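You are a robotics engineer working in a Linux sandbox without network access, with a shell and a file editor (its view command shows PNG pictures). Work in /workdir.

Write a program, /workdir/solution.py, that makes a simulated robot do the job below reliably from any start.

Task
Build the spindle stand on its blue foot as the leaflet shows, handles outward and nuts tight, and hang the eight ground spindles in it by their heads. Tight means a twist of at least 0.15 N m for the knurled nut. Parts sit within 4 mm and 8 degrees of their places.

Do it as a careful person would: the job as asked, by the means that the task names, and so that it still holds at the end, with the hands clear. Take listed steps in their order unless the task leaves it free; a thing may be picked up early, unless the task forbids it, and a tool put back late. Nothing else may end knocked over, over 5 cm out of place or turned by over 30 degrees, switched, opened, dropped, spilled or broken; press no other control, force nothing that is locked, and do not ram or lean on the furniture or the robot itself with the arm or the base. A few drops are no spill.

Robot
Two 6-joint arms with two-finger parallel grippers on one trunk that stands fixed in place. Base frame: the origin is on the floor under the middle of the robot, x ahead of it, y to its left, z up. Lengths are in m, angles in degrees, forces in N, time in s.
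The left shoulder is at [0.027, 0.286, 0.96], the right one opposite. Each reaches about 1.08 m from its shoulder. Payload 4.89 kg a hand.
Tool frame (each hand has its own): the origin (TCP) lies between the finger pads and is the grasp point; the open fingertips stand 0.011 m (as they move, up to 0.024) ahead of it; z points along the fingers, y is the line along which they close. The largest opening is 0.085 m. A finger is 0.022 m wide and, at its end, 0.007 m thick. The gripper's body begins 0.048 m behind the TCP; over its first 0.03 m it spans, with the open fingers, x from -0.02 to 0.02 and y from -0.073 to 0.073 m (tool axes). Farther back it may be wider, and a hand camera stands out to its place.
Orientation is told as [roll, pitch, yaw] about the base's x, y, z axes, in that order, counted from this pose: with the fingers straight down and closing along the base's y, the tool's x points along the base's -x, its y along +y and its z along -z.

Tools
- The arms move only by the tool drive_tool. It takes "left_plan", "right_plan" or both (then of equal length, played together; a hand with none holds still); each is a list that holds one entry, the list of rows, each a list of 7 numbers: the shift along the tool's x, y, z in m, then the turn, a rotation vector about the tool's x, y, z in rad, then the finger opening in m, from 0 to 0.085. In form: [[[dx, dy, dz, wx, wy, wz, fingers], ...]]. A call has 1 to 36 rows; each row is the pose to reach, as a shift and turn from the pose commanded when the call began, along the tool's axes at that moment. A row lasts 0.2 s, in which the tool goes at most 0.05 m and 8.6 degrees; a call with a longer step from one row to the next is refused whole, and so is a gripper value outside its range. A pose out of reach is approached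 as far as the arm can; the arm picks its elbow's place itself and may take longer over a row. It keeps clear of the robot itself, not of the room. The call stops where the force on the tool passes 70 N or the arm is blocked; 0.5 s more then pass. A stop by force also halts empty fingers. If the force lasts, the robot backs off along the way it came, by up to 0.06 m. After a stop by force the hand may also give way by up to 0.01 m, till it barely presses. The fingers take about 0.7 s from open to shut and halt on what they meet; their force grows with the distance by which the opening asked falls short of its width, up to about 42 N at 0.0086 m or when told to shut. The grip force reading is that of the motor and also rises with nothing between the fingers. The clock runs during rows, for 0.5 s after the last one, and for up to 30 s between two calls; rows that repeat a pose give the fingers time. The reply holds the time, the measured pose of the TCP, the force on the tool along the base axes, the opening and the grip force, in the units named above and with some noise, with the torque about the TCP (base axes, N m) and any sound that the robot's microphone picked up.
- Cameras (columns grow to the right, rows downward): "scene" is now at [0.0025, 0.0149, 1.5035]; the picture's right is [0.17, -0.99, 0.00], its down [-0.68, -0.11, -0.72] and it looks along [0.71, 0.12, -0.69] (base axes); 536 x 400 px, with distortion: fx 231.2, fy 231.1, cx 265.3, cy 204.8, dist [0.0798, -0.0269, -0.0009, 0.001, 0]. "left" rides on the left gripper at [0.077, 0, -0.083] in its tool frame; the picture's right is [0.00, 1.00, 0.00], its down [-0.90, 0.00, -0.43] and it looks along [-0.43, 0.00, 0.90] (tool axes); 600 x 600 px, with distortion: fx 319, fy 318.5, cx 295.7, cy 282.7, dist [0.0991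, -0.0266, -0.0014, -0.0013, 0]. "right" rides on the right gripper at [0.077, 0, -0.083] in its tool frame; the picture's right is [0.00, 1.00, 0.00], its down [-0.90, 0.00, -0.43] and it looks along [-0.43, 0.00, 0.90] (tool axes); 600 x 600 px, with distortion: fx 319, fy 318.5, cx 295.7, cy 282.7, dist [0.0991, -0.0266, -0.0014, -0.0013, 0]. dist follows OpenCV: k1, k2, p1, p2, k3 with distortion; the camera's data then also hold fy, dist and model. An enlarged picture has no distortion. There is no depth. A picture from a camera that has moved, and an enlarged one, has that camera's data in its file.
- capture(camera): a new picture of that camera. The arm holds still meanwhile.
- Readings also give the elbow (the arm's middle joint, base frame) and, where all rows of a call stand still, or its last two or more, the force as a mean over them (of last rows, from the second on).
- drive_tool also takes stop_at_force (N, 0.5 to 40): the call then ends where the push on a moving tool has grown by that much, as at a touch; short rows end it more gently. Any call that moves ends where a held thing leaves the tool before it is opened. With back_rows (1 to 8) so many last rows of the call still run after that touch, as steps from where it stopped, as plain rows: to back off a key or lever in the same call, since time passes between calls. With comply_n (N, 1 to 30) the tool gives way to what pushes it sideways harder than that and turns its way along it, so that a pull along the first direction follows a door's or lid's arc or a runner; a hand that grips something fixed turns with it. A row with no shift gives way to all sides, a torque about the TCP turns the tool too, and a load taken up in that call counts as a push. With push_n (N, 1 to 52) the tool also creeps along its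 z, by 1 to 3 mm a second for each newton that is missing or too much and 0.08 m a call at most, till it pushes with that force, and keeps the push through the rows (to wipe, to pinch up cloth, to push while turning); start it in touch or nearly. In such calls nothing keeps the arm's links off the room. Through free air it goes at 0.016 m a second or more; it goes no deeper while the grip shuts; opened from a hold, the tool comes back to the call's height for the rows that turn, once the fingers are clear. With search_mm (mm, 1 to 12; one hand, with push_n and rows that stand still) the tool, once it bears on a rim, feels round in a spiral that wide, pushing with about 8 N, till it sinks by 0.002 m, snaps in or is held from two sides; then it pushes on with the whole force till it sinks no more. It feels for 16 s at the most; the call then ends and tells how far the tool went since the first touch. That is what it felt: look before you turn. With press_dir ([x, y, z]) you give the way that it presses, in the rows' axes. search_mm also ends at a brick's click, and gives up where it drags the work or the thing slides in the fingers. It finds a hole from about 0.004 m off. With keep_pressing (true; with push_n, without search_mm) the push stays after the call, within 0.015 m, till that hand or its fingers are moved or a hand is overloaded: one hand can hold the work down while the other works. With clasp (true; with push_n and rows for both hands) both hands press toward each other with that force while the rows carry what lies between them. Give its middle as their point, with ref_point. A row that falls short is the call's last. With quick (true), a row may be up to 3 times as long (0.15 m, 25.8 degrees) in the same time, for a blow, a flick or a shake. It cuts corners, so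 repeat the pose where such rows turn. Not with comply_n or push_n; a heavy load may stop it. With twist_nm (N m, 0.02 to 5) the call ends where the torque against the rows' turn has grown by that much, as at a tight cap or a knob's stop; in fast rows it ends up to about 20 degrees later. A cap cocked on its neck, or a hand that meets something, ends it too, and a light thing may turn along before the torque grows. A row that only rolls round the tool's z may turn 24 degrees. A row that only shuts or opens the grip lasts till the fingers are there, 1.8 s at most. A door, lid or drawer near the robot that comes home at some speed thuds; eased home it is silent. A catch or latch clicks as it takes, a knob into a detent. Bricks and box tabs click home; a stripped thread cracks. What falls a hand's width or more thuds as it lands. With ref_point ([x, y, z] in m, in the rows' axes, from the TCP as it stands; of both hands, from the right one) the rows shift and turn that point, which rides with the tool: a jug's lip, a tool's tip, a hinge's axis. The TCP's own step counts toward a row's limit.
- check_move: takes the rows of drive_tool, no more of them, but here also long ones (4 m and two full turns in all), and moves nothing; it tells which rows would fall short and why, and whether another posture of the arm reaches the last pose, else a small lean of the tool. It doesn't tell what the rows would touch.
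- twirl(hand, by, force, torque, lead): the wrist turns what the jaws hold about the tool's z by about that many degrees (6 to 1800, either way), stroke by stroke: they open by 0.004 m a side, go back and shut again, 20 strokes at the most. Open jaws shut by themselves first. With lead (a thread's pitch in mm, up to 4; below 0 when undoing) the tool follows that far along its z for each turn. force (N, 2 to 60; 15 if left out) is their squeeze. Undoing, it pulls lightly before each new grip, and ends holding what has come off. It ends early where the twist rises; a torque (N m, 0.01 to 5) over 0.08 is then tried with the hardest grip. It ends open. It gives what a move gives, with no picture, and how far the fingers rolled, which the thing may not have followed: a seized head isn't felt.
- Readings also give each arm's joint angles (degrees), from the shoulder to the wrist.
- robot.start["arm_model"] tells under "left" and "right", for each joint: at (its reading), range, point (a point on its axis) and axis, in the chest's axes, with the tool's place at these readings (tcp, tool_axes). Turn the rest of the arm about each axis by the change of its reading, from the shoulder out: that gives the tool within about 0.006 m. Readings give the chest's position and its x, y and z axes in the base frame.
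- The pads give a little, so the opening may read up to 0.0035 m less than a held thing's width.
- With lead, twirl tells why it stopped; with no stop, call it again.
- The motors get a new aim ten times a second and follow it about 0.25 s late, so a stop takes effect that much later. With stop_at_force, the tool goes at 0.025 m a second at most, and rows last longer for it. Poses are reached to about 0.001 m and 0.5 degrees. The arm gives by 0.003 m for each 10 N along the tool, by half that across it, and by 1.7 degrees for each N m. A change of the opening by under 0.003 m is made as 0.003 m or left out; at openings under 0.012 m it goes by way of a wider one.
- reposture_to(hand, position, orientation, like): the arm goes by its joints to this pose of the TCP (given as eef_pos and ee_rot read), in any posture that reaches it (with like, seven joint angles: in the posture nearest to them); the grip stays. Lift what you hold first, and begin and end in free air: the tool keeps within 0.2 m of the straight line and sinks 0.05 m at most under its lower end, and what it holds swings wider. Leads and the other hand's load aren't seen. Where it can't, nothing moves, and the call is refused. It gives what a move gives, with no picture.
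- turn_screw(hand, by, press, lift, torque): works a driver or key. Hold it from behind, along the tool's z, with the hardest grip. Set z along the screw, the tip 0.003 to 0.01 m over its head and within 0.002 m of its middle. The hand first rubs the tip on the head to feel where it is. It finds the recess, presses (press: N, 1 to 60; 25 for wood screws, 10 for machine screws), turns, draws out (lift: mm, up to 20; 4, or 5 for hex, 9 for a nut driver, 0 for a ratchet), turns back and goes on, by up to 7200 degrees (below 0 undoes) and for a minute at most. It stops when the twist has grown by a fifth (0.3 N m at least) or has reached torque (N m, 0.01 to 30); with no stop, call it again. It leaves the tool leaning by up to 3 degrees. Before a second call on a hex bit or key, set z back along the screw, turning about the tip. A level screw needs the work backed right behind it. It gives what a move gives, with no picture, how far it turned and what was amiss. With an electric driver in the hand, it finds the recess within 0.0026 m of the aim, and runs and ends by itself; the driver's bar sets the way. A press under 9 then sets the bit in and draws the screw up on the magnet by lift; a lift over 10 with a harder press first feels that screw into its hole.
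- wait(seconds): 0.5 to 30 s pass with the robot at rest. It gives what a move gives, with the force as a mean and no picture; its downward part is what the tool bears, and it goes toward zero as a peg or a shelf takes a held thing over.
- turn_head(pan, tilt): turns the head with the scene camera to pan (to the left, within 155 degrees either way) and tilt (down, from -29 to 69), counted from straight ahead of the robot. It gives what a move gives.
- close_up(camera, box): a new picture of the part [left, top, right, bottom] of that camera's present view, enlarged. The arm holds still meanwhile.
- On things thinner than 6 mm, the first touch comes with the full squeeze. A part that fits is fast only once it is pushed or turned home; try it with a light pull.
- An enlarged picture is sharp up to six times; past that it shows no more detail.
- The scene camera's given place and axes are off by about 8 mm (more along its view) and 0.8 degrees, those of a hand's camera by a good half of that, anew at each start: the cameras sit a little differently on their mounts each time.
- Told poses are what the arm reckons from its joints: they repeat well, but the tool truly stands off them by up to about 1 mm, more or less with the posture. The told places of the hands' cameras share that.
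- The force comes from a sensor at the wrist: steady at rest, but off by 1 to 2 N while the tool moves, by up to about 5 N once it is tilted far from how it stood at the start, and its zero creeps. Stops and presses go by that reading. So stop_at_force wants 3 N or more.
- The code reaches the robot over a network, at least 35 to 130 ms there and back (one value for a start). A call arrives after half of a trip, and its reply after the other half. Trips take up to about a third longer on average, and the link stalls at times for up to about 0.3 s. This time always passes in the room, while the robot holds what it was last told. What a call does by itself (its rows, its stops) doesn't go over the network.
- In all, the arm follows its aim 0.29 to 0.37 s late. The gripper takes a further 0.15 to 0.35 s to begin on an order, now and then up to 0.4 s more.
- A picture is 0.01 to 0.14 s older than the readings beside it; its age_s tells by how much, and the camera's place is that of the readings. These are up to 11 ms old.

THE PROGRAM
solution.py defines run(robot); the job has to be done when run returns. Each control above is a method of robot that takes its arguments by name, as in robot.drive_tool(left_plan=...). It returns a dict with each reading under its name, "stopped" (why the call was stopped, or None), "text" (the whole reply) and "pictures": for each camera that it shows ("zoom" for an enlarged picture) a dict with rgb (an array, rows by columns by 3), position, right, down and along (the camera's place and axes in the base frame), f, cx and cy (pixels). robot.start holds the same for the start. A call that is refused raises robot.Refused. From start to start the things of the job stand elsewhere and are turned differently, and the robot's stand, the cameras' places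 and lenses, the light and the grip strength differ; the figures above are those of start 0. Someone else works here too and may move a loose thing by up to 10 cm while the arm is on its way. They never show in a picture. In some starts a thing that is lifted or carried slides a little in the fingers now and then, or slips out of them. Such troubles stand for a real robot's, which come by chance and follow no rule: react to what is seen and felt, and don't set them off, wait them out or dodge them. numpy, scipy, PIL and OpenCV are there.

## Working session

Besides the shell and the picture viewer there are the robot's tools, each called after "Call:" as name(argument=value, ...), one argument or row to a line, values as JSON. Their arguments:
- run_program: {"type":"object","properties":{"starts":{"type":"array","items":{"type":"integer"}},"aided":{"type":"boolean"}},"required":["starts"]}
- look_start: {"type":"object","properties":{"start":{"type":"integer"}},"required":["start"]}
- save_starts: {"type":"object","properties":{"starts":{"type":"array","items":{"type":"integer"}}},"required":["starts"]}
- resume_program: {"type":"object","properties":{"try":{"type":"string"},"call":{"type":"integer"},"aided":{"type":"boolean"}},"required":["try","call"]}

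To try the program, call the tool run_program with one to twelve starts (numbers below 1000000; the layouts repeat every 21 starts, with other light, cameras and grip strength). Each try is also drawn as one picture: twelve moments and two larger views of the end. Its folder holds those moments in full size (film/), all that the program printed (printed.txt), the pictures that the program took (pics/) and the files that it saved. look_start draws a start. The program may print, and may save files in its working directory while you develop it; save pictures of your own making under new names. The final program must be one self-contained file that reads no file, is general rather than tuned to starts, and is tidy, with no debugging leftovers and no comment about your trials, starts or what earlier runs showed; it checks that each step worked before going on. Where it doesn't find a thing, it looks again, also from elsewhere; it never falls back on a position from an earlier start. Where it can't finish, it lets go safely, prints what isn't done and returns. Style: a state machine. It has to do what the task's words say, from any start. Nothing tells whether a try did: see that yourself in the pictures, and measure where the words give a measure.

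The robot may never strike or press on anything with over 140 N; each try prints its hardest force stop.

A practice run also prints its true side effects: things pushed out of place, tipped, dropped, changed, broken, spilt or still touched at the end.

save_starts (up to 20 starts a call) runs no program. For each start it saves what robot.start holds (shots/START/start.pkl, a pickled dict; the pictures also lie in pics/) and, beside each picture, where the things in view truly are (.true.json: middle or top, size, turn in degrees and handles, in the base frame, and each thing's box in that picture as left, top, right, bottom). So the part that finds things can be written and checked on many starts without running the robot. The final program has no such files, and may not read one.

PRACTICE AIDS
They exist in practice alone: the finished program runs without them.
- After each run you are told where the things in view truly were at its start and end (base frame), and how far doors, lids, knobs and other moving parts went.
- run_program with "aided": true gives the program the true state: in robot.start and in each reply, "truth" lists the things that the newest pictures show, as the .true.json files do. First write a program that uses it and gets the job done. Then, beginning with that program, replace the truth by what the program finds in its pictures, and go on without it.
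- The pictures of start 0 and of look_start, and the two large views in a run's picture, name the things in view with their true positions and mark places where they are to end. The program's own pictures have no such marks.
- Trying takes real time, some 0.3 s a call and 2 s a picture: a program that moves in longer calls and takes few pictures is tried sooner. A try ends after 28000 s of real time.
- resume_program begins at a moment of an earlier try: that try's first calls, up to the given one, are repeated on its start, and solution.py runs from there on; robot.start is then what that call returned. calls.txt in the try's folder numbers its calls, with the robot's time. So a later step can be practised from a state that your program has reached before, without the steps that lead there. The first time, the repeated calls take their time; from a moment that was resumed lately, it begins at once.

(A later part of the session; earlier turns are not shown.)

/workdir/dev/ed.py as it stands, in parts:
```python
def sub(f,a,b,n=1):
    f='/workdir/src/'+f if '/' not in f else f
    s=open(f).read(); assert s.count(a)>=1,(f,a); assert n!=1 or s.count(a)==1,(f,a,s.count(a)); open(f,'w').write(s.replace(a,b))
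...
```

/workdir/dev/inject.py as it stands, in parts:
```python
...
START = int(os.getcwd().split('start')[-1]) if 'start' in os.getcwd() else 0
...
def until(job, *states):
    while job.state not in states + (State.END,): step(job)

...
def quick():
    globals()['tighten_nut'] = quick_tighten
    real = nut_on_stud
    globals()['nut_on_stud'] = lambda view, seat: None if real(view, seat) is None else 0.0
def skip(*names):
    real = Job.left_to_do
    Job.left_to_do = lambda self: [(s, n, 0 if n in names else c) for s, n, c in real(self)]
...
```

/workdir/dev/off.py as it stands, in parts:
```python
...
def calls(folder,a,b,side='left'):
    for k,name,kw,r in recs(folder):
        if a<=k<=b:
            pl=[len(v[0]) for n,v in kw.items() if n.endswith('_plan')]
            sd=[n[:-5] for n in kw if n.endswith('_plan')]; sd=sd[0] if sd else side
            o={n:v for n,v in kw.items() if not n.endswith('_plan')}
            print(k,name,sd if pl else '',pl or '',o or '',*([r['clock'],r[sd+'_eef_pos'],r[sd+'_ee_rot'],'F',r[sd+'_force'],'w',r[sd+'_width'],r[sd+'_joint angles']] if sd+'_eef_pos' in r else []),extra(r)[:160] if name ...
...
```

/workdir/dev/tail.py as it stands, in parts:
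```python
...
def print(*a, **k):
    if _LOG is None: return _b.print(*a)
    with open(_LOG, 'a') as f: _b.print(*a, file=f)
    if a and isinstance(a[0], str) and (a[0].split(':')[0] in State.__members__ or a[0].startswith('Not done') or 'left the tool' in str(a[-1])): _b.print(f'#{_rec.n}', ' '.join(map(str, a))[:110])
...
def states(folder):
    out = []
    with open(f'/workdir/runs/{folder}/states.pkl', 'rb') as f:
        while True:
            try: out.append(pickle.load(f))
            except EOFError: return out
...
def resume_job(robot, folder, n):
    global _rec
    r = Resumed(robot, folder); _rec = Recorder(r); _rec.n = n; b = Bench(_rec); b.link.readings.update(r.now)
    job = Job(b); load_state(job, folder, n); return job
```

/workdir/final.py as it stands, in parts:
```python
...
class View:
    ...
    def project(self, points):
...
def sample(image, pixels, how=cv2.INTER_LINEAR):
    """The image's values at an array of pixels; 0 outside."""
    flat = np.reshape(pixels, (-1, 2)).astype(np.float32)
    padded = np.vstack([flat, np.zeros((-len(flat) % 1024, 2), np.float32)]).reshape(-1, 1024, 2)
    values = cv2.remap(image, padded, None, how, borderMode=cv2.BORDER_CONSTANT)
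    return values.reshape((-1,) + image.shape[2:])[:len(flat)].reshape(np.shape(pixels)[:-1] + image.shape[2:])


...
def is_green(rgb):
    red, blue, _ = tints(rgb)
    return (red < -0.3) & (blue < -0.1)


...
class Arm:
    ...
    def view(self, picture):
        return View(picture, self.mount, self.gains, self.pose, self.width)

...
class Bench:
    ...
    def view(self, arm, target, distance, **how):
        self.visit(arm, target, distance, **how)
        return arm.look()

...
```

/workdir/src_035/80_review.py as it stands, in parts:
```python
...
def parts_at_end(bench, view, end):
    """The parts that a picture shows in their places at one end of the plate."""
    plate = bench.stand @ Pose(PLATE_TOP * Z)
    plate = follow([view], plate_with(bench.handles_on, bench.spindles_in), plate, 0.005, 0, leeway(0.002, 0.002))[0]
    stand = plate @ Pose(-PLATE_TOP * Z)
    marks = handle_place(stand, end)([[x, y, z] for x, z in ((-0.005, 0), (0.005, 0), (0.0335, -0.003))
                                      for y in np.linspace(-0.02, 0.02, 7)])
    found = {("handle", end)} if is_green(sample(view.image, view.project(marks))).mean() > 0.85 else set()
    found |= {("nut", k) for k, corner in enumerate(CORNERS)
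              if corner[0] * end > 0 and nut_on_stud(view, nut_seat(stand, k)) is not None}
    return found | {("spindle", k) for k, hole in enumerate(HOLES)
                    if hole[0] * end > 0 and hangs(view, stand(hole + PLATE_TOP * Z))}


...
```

View /workdir/pics/m.png

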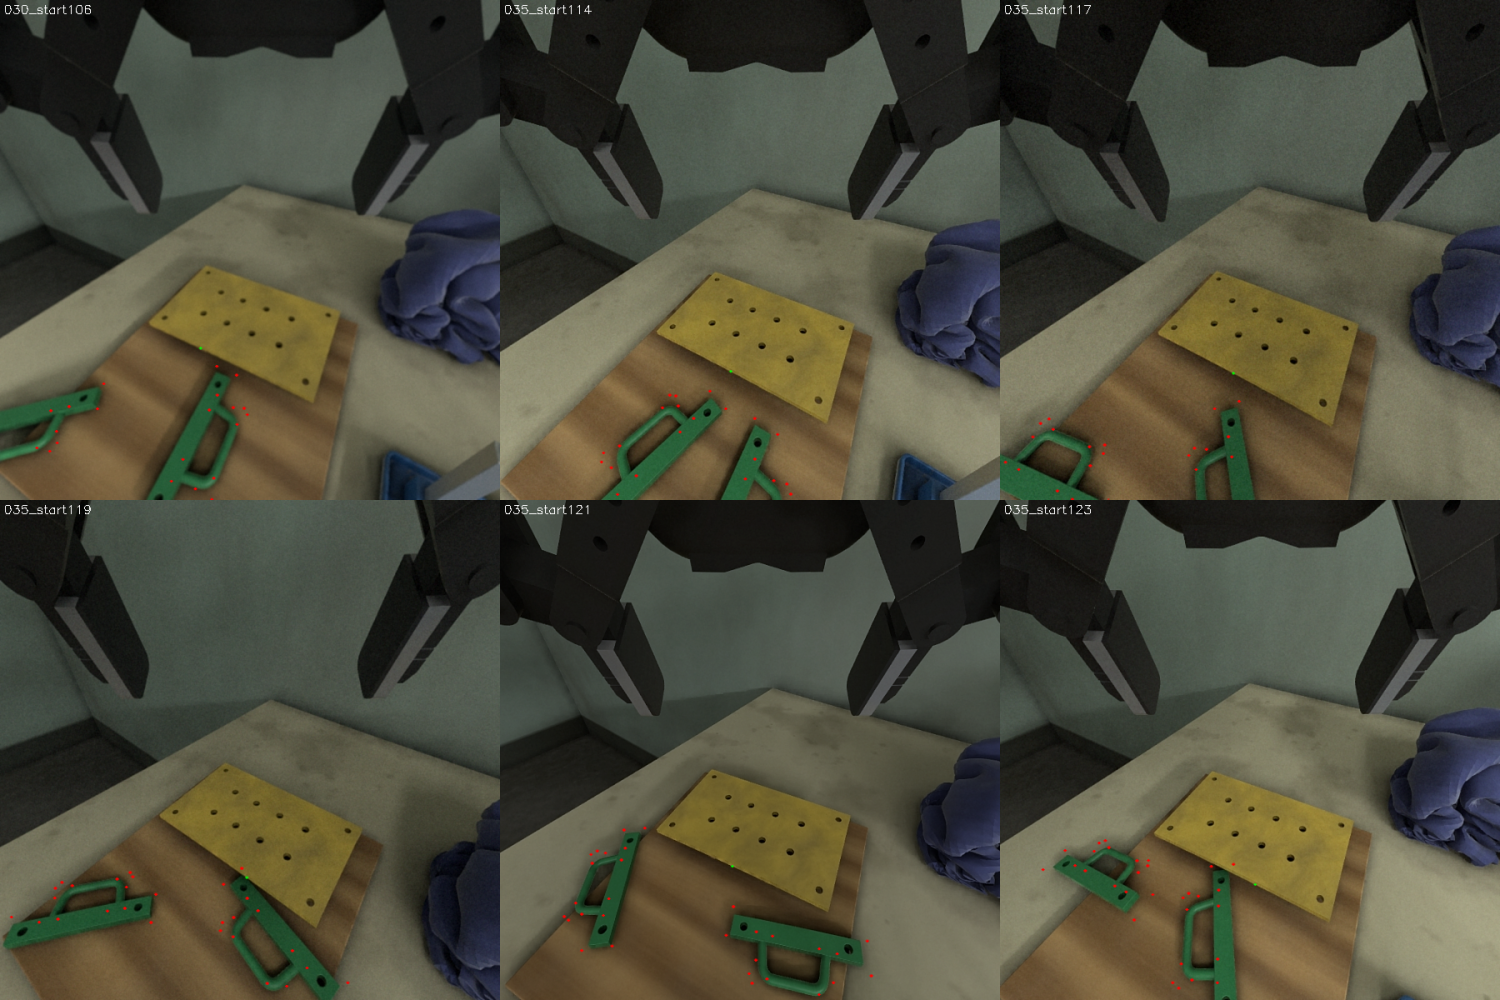

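```bash
cd /workdir && cat dev/r.py; cat dev/build.sh; ls runs | tail -5; cat > dev/r.py <<'EOF'
def run(robot):
    S = State
    n = {112: 777 + 2, 115: 810, 116: 900, 121: 640, 122: 647}[START]
    n = [k for k, d in states(f'035_start{START}') if d['job']['state'][1] == 'FIND_NUT' and k <= n + 5][-1]
    job = resume_job(robot, f'035_start{START}', n); quick(); skip('spindle')
    globals()['MOST_SETBACKS'] = 2
    until(job, S.SET_NUT, S.GIVE_UP)
    _b.print('RESULT', job.state)
EOF
cat > /tmp/a.py <<'EOF'
exec(open('dev/off.py').read())
for s,n in {112: 779, 115: 810, 116: 900, 121: 640, 122: 647}.items():
    print(s,[(k,d['job']['state'][1]) for k,d in states(f'035_start{s}') if abs(k-n)<45])
EOF
python3 /tmp/a.py
```

```text
def run(robot):
    job = resume_job(robot, '029_start72', 112)
    n = 0
    while len(job.bench.legs_in) < 1 and job.state is not State.END and n < 9:
        step(job); n += 1
#!/bin/bash
cd /workdir; cat src/*.py dev/tail.py "$@" > solution.py; python3 -m py_compile solution.py
035_start119
035_start120
035_start121
035_start122
035_start123
112 [(744, 'FETCH_NUT'), (754, 'SET_NUT'), (762, 'RECOVER'), (777, 'TIGHTEN_NUT'), (779, 'FIND_NUT'), (804, 'TURN_NUT'), (804, 'RECOVER'), (820, 'FIND_NUT')]
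115 [(771, 'FIND_NUT'), (782, 'FETCH_NUT'), (792, 'SET_NUT'), (795, 'RECOVER'), (810, 'FIND_NUT'), (837, 'TURN_NUT'), (837, 'RECOVER'), (850, 'FIND_NUT')]
116 [(870, 'FIND_NUT'), (883, 'FETCH_NUT'), (892, 'SET_NUT'), (899, 'TIGHTEN_NUT'), (901, 'FIND_NUT'), (928, 'TURN_NUT'), (928, 'RECOVER'), (941, 'FIND_NUT')]
121 [(615, 'FETCH_HANDLE'), (643, 'SEAT_HANDLE'), (653, 'FIND_NUT'), (673, 'TURN_NUT'), (673, 'RECOVER')]
122 [(611, 'FIND_NUT'), (631, 'TURN_NUT'), (647, 'FIND_NUT'), (658, 'TURN_NUT'), (660, 'RECOVER'), (673, 'FIND_NUT')]
```

```bash
cd /workdir && cat > dev/r.py <<'EOF'
def run(robot):
    S = State
    n = {112: 779, 115: 810, 116: 901, 121: 653, 122: 647}[START]
    job = resume_job(robot, f'035_start{START}', n); quick(); skip('spindle')
    globals()['MOST_SETBACKS'] = 2
    until(job, S.SET_NUT, S.GIVE_UP)
    _b.print('RESULT', job.state)
EOF
dev/build.sh dev/inject.py dev/r.py
```

```text
(no output)
```

Call:
resume_program(
  try="035_start115",
  call=810,
)

```text
start 115: the program ran to its end; ended at 1420 s after 61 calls; force stops 0; side effects: rack nut on the floor; rack nut is still touched; picture: runs/036_start115/film.png
truly, at the start (base frame, m): stand foot middle [0.755, 0.131, 0.757], turned -87.0 degrees; hole plate middle [0.824, 0.461, 0.775], turned -88.0 degrees; lifting handle middle [0.614, 0.505, 0.754], turned 143.0 degrees; lifting handle middle [0.671, 0.351, 0.754], turned -82.0 degrees; stand leg middle [0.663, -0.093, 0.83], turned -93.0 degrees; stand leg middle [0.659, -0.153, 0.83], turned -93.0 degrees; stand leg middle [0.656, -0.213, 0.83], turned -93.0 degrees; stand leg middle [0.653, -0.273, 0.83], turned -93.0 degrees; ground spindle middle [0.784, -0.077, 0.772], turned -93.0 degrees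; ground spindle middle [0.782, -0.109, 0.772], turned -93.0 degrees; ground spindle middle [0.78, -0.141, 0.772], turned -93.0 degrees; ground spindle middle [0.779, -0.173, 0.772], turned -93.0 degrees; ground spindle middle [0.777, -0.205, 0.772], turned -93.0 degrees; ground spindle middle [0.775, -0.237, 0.772], turned -93.0 degrees; ground spindle middle [0.774, -0.269, 0.772], turned -93.0 degrees; ground spindle middle [0.772, -0.301, 0.772], turned -93.0 degrees
truly, at the end (base frame, m): stand foot middle [0.656, 0.137, 0.757], turned -90.0 degrees; hole plate middle [0.656, 0.138, 0.877], turned -89.0 degrees; lifting handle middle [0.656, 0.026, 0.884], turned -89.0 degrees; lifting handle middle [0.655, 0.249, 0.885], turned 90.0 degrees; stand leg middle [0.605, 0.232, 0.824], turned 0.0 degrees; stand leg middle [0.606, 0.042, 0.824], turned -90.0 degrees; ground spindle middle [0.782, -0.078, 0.772], turned -93.0 degrees; ground spindle middle [0.78, -0.109, 0.772], turned -93.0 degrees; ground spindle middle [0.778, -0.141, 0.772], turned -93.0 degrees; ground spindle middle [0.777, -0.173, 0.772], turned -93.0 degrees; ground spindle middle [0.775, -0.205, 0.772], turned -93.0 degrees; ground spindle middle [0.774, -0.237, 0.772], turned -93.0 degrees; ground spindle middle [0.772, -0.269, 0.772], turned -93.0 degrees; ground spindle middle [0.771, -0.301, 0.772], turned -93.0 degrees; knurled nut middle [0.706, 0.043, 0.902], turned 159.0 degrees; knurled nut middle [0.705, 0.233, 0.902], turned 99.0 degrees
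RESULT State.SET_NUT
```

```bash
cd /workdir; grep -v "nut guess\|hangs\|rack by block\|stand by\|^#[0-9]* rack\|nut on stud" runs/036_start115/log.txt | cut -c1-230
```

```text
== #810 FIND_NUTS t=1322 real=1036 cpu=1
#815 nuts []
#818 nuts []
#821 nuts []
#826 nuts [array([ 0.7003, -0.0731,  0.7574]), array([0.6347, 0.0291, 0.8894]), array([ 0.6823, -0.0811,  0.7574])]
== #826 MEASURE_NUT t=1339 real=1052 cpu=2
#837 nut [0.6461 0.0217 0.8875] [0.0433 0.8219 0.5679] 55.3941 0.6486
== #837 TURN_NUT t=1354 real=1063 cpu=2
#837 plan right 1.72 pick [-0.0091 -0.1734 -0.9848] 0.022 [ 8.    0.   26.51] place lean 40 [ 0.6422 -0.0286 -0.766 ] [0.     0.06   0.0341] 5.3941 1
#840 nut close [ 0.1833 -0.5434  0.3939] 0.9605
#850 set down [ 0.0659 -0.2102  1.8945] [-0.8 -0.4 -1.2]
== #852 MEASURE_NUT t=1386 real=1099 cpu=7
#861 nut [ 0.6596 -0.1248  0.785 ] [-0.0307 -0.0451  0.9985] 3.1273 0.7551
== #861 FETCH_NUT t=1402 real=1113 cpu=8
#866 nut close [ 0.2195 -0.0539  0.    ] 0.8684
```

Call:
resume_program(
  try="035_start112",
  call=779,
)

```text
start 112: the program ran to its end; ended at 1412 s after 83 calls; force stops 0; side effects: rack nut is still touched; picture: runs/037_start112/film.png
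truly, at the start (base frame, m): stand foot middle [0.878, 0.189, 0.757], turned -93.0 degrees; hole plate middle [0.9, 0.506, 0.775], turned -95.0 degrees; lifting handle middle [0.738, 0.618, 0.754], turned 49.0 degrees; lifting handle middle [0.727, 0.38, 0.754], turned -16.0 degrees; stand leg middle [0.759, -0.032, 0.83], turned -83.0 degrees; stand leg middle [0.766, -0.091, 0.83], turned -83.0 degrees; stand leg middle [0.773, -0.151, 0.83], turned -83.0 degrees; stand leg middle [0.78, -0.21, 0.83], turned -83.0 degrees; ground spindle middle [0.875, 0.004, 0.772], turned -83.0 degrees; ground spindle middle [0.879, -0.027, 0.772], turned -83.0 degrees; ground spindle middle [0.883, -0.059, 0.772], turned -83.0 degrees; ground spindle middle [0.887, -0.091, 0.772], turned -83.0 degrees; ground spindle middle [0.89, -0.123, 0.772], turned -83.0 degrees; ground spindle middle [0.894, -0.155, 0.772], turned -83.0 degrees; ground spindle middle [0.898, -0.186, 0.772], turned -83.0 degrees; ground spindle middle [0.902, -0.218, 0.772], turned -83.0 degrees
truly, at the end (base frame, m): stand foot middle [0.744, 0.176, 0.757], turned -90.0 degrees; hole plate middle [0.744, 0.175, 0.877], turned -90.0 degrees; lifting handle middle [0.743, 0.064, 0.884], turned -89.0 degrees; lifting handle middle [0.743, 0.287, 0.884], turned 91.0 degrees; stand leg middle [0.693, 0.27, 0.824], turned 0.0 degrees; stand leg middle [0.694, 0.08, 0.824], turned -90.0 degrees; ground spindle middle [0.876, 0.005, 0.772], turned -83.0 degrees; ground spindle middle [0.88, -0.027, 0.772], turned -83.0 degrees; ground spindle middle [0.884, -0.059, 0.772], turned -83.0 degrees; ground spindle middle [0.887, -0.09, 0.772], turned -83.0 degrees; ground spindle middle [0.891, -0.122,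 0.772], turned -83.0 degrees; ground spindle middle [0.895, -0.154, 0.772], turned -83.0 degrees; ground spindle middle [0.898, -0.186, 0.772], turned -83.0 degrees; ground spindle middle [0.902, -0.218, 0.772], turned -83.0 degrees; knurled nut middle [0.793, 0.271, 0.902], turned -59.0 degrees; knurled nut middle [0.693, 0.27, 0.903], turned 122.0 degrees
RESULT State.SET_NUT
```

Call:
resume_program(
  try="035_start121",
  call=653,
)

```text
start 121: the program ran to its end; ended at 1088 s after 59 calls; force stops 0; side effects: rack nut is still touched; picture: runs/038_start121/film.png
truly, at the start (base frame, m): stand foot middle [0.816, 0.163, 0.757], turned -87.0 degrees; hole plate middle [0.905, 0.515, 0.775], turned -79.0 degrees; lifting handle middle [0.751, 0.615, 0.754], turned 132.0 degrees; lifting handle middle [0.814, 0.407, 0.754], turned -154.0 degrees; stand leg middle [0.788, -0.038, 0.83], turned -96.0 degrees; stand leg middle [0.783, -0.098, 0.83], turned -96.0 degrees; stand leg middle [0.777, -0.158, 0.83], turned -96.0 degrees; stand leg middle [0.771, -0.217, 0.83], turned -96.0 degrees; ground spindle middle [0.91, -0.028, 0.772], turned -96.0 degrees; ground spindle middle [0.907, -0.06, 0.772], turned -96.0 degrees; ground spindle middle [0.904, -0.092, 0.772], turned -96.0 degrees; ground spindle middle [0.901, -0.124, 0.772], turned -96.0 degrees; ground spindle middle [0.897, -0.156, 0.772], turned -96.0 degrees; ground spindle middle [0.894, -0.188, 0.772], turned -96.0 degrees; ground spindle middle [0.891, -0.219, 0.772], turned -96.0 degrees; ground spindle middle [0.888, -0.251, 0.772], turned -96.0 degrees
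truly, at the end (base frame, m): stand foot middle [0.743, 0.18, 0.757], turned -90.0 degrees; hole plate middle [0.743, 0.18, 0.877], turned -90.0 degrees; lifting handle middle [0.744, 0.069, 0.884], turned -90.0 degrees; lifting handle middle [0.743, 0.29, 0.884], turned 90.0 degrees; stand leg middle [0.793, 0.275, 0.824], turned 0.0 degrees; stand leg middle [0.793, 0.085, 0.824], turned 0.0 degrees; stand leg middle [0.692, 0.276, 0.824], turned 0.0 degrees; stand leg middle [0.693, 0.086, 0.824], turned -90.0 degrees; ground spindle middle [0.91, -0.028, 0.772], turned -96.0 degrees; ground spindle middle [0.907, -0.06, 0.772], turned -96.0 degrees; ground spindle middle [0.904, -0.092, 0.772], turned -96.0 degrees; ground spindle middle [0.9, -0.124, 0.772], turned -96.0 degrees; ground spindle middle [0.897, -0.156, 0.772], turned -96.0 degrees; ground spindle middle [0.894, -0.188, 0.772], turned -96.0 degrees; ground spindle middle [0.891, -0.219, 0.772], turned -96.0 degrees; ground spindle middle [0.888, -0.251, 0.772], turned -96.0 degrees
RESULT State.SET_NUT
```

```bash
cd /workdir; for f in 037_start112 038_start121; do echo == $f; grep -v "nut guess\|hangs\|rack by block\|stand by\|^#[0-9]* rack\|nut on stud" runs/$f/log.txt | cut -c1-230; done; cat > /tmp/a.py <<'EOF'
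exec(open('dev/off.py').read())
calls('035_start115',420,426); calls('035_start115',542,547); calls('035_start115',637,642)
EOF
python3 /tmp/a.py | cut -c1-260; grep -n "INJECTED\|^#[0-9]* nut \[" runs/035_start115/log.txt | cut -c1-150;  grep -n "thud" runs/035_start115/log.txt | cut -c1-250
```

```text
== 037_start112
== #779 FIND_NUTS t=1263 real=966 cpu=1
#784 nuts []
#787 nuts []
#790 nuts []
#795 nuts [array([0.7164, 0.1074, 0.8887])]
== #795 MEASURE_NUT t=1290 real=991 cpu=2
#804 nut [0.7166 0.1035 0.8902] [-0.5192  0.8546 -0.0039] 90.2237 0.6427
== #804 TURN_NUT t=1300 real=1001 cpu=4
#804 plan left 9.22 pick [ 0.002  -0.0033 -1.    ] 0.016 [ 0.   -2.5  22.76] place lean 0 [ 0.  0. -1.] [-0.046   0.06    0.0113] 90.0 1
#807 nut close [ 0.0341 -0.6873  0.1758] 0.9787
#814 set down [-0.2289  0.2766  0.0006] [-0.4  0.9  0. ]
== #816 MEASURE_NUT t=1322 real=1029 cpu=5
#829 nut [ 0.7132 -0.064   0.7605] [-0.1256  0.992   0.0147] 89.1549 0.7778
== #829 TURN_NUT t=1345 real=1045 cpu=6
#829 plan right 1.76 pick [ 0.  0. -1.] 0.022 [ 0.    0.   17.51] place lean 70 [ 0.9297 -0.1368 -0.342 ] [-0.046   0.06    0.0133] 19.1549 13
#832 nut close [ 0.7497 -0.4299  0.3059] 0.8684
#841 set down [0.2384 0.3979 1.0718] [ 2.  -1.7  0.7]
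== #843 MEASURE_NUT t=1377 real=1078 cpu=11
#852 nut [ 0.7126 -0.0627  0.7599] [-0.0364 -0.0326  0.9988] 2.8005 0.8048
== #852 FETCH_NUT t=1395 real=1092 cpu=12
#857 nut close [2.5513 0.3095 0.    ] 0.9474
== 038_start121
== #653 FIND_NUTS t=992 real=859 cpu=1
#658 nuts [array([0.7437, 0.0134, 0.7572]), array([ 0.6757, -0.1766,  0.7572]), array([ 0.7597, -0.2766,  0.7572])]
#661 nuts [array([0.7437, 0.0134, 0.7572]), array([ 0.6757, -0.1766,  0.7572]), array([ 0.7597, -0.2766,  0.7572])]
#664 nuts [array([0.7437, 0.0134, 0.7572]), array([ 0.6757, -0.1766,  0.7572]), array([ 0.7597, -0.2766,  0.7572])]
#669 nuts [array([0.7437, 0.0134, 0.7572]), array([ 0.6757, -0.1766,  0.7572]), array([ 0.7597, -0.2766,  0.7572]), array([0.7263, 0.0846, 0.8892])]
== #669 MEASURE_NUT t=1012 real=876 cpu=2
#680 nut [0.7265 0.0833 0.8989] [-0.0321 -0.0236  0.9992] 2.2837 0.7746
== #680 TURN_NUT t=1028 real=888 cpu=3
#680 plan right 0.01 pick [ 0.      0.0237 -0.9997] 0.022 [ 0.    0.   17.51] place lean 0 [ 0.  0. -1.] [-0.046   0.06    0.0117] 1.8379 1
#685 nut close [ 0.0633 -0.1381 -0.0411] 0.9067
#692 set down [-0.4188  0.4458 -1.2447] [ 0.3 -0.2  0.5]
== #694 MEASURE_NUT t=1055 real=919 cpu=6
#703 nut [ 0.7433 -0.0669  0.7599] [-0.0431 -0.0128  0.999 ] 2.5761 0.7941
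== #703 FETCH_NUT t=1072 real=932 cpu=7
#708 nut close [-1.1943  0.2477  0.    ] 0.9211
420 drive_tool left [3] {'stop_at_force': 6} 667.3 [0.6128, -0.1211, 0.7787] [0.1, -0.1, -44.3] F [0.2, -0.6, 1.2] w 0.0304 [34.4, 50.8, 0.0, 71.2, 122.1, 90.1, -9.8] 
421 drive_tool left [1]  668.6 [0.6128, -0.1211, 0.7786] [0.1, -0.1, -44.3] F [0.0, -0.4, 1.2] w 0.0213 [34.4, 50.8, 0.0, 71.3, 122.1, 90.1, -9.8] 
422 drive_tool left [4]  670.2 [0.6128, -0.1212, 0.8088] [0.1, 0.0, -44.3] F [-0.1, -0.6, -0.2] w 0.0213 [34.4, 48.6, 0.0, 70.4, 119.1, 90.1, -9.8] 
423 check_move left [19]  every row is in reach
424 drive_tool left [12]  673.6 [0.6307, -0.0392, 0.9259] [0.0, -0.1, -32.9] F [-0.3, -0.1, -0.3] w 0.0437 [28.3, 36.3, 0.0, 73.8, 110.1, 90.0, -4.6] heard: thud
425 wait   {'seconds': 1.5} 675.7 [0.6307, -0.0393, 0.9259] [0.0, -0.1, -32.9] F [-0.1, -0.4, -0.3] w 0.0437 [28.3, 36.3, 0.0, 73.8, 110.2, 90.0, -4.6] 
426 drive_tool left [4] {'stop_at_force': 20} 679.6 [0.6303, -0.0391, 1.0058] [0.0, -0.1, -32.9] F [0.1, -0.1, 0.4] w 0.0437 [28.3, 33.3, 0.0, 66.6, 100.0, 90.0, -4.6] 
542 drive_tool left [1]  864.6 [0.5691, -0.3047, 0.7786] [0.1, 0.0, -54.8] F [0.4, -0.1, 1.1] w 0.0217 [46.2, 68.5, 0.0, 35.6, 104.0, 90.1, -8.6] 
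543 drive_tool left [4]  866.1 [0.569, -0.3049, 0.8085] [0.1, 0.1, -54.8] F [-0.2, -0.1, -0.2] w 0.0217 [46.2, 67.0, 0.0, 34.1, 101.1, 90.1, -8.6] 
544 check_move left [26]  every row is in reach
545 drive_tool left [18]  871.0 [0.6244, -0.0605, 0.9011] [-0.2, -0.2, -39.5] F [-0.6, -0.2, 0.6] w 0.0437 [29.9, 38.7, 0.0, 73.6, 112.4, 89.8, -9.6] 
546 wait   {'seconds': 1.5} 873.0 [0.6244, -0.0606, 0.9012] [-0.2, -0.2, -39.5] F [-0.4, -0.6, 0.6] w 0.0437 [29.9, 38.7, 0.0, 73.6, 112.4, 89.8, -9.6] 
547 drive_tool left [5] {'stop_at_force': 20} 877.8 [0.6244, -0.0606, 1.0014] [-0.2, -0.2, -39.5] F [0.2, 0.1, 0.5] w 0.0437 [29.9, 34.7, 0.0, 65.1, 99.9, 89.8, -9.6] 
637 drive_tool left [1]  1013.6 [0.6197, -0.0749, 0.7784] [0.0, -0.1, -11.6] F [-0.3, 0.1, 0.8] w 0.022 [31.2, 47.7, 0.0, 77.5, 125.3, 90.0, 19.5] 
638 drive_tool left [4]  1015.1 [0.6193, -0.0746, 0.8083] [0.0, -0.1, -11.6] F [0.2, 0.0, -0.4] w 0.022 [31.2, 45.3, 0.0, 76.8, 122.2, 90.0, 19.5] 
639 check_move left [16]  every row is in reach
640 drive_tool left [12]  1018.6 [0.6358, -0.0087, 0.9538] [0.0, -0.1, -19.7] F [-0.1, -0.6, 0.2] w 0.0441 [25.9, 33.1, 0.0, 74.8, 107.9, 90.0, 6.2] heard: thud
641 wait   {'seconds': 1.5} 1020.6 [0.6358, -0.0088, 0.9537] [0.0, -0.1, -19.7] F [0.2, -0.4, -0.3] w 0.0441 [25.9, 33.1, 0.0, 74.8, 107.9, 90.0, 6.2] 
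642 drive_tool left [2] {'stop_at_force': 20} 1022.9 [0.6356, -0.0087, 0.9934] [0.0, -0.1, -19.7] F [0.3, 0.0, 0.4] w 0.0441 [25.9, 31.6, 0.0, 71.2, 102.8, 90.0, 6.2] 
80:#204 INJECTED left [0.6603 0.2727 0.9617]
141:#342 nut [ 0.5905 -0.0497  0.7602] [-0.026  -0.0417  0.9988] 2.8159 0.8214
146:#353 INJECTED left [0.6537 0.0782 0.9549]
177:#389 nut [ 0.5434 -0.1201  0.7508] [-0.9992  0.0379 -0.0093] 90.5329 0.7905
189:#412 nut [ 0.615  -0.1221  0.7598] [-0.0375 -0.0431  0.9984] 3.2772 0.7756
195:#424 INJECTED left [ 0.6307 -0.0392  0.9259]
250:#495 nut [ 0.5515 -0.2044  0.7601] [-0.0417 -0.0385  0.9984] 3.2556 0.7998
271:#534 nut [ 0.5702 -0.3057  0.7603] [-0.0395 -0.0328  0.9987] 2.9449 0.8215
276:#545 INJECTED left [ 0.6244 -0.0605  0.9011]
331:#629 nut [ 0.6207 -0.0762  0.7604] [-0.0279 -0.0104  0.9996] 1.7034 0.7934
337:#640 INJECTED left [ 0.6358 -0.0087  0.9538]
368:#679 nut [0.769  0.0487 0.7513] [ 0.8901 -0.4536  0.0439] 87.4857 0.7176
380:#705 nut [ 0.6128 -0.124   0.7602] [-0.0204 -0.0329  0.9992] 2.2216 0.7872
407:#754 nut [ 0.6994 -0.0558  0.7615] [ 0.9161 -0.401  -0.0032] 90.1809 0.518
419:#782 nut [ 0.6146 -0.1223  0.7602] [-0.0401 -0.0417  0.9983] 3.3141 0.7818
424:#794 INJECTED left [0.6468 0.0335 0.9585]
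456:#837 nut [0.6458 0.0217 0.8872] [0.0496 0.8346 0.5487] 56.7241 0.6652
489:#877 nut [0.6461 0.0217 0.8872] [0.0178 0.8411 0.5406] 57.2747 0.6547
547:#972 nut [0.646  0.0215 0.8876] [0.0427 0.8237 0.5655] 55.5663 0.6207
580:#1012 nut [0.6459 0.0216 0.8878] [0.0458 0.8202 0.5702] 55.2354 0.625
79:   [204 drive_tool] heard: thud
194:   [424 drive_tool] heard: thud
336:   [640 drive_tool] heard: thud
```

```bash
cd /workdir && cat > /tmp/e.py <<'EOF'
exec(open('dev/ed.py').read())
sub('src/80_review.py','''    found = {("handle", end)} if is_green(sample(view.image, view.project(marks))).mean() > 0.85 else set()
''','''    green = is_green(sample(view.image, view.project(marks))).mean()
    found = {("handle", end)} if green > (0.5 if end in bench.handles_on else 0.85) else set()
''')
EOF
python3 /tmp/e.py; cat dev/all.py; dev/build.sh dev/all.py; python3 dev/final.py
```

```text
def run(robot):
    Job(begin(robot)).run()
unused in socket_shape {'eye'}
unused in block_shape {'eye'}
unused in hole_shape {'eye'}
unused in plate_shape {'eye'}
unused in head_face {'eye'}
never used: set()
undefined: set()
long lines: [(1281, 132)] lines 3146
```

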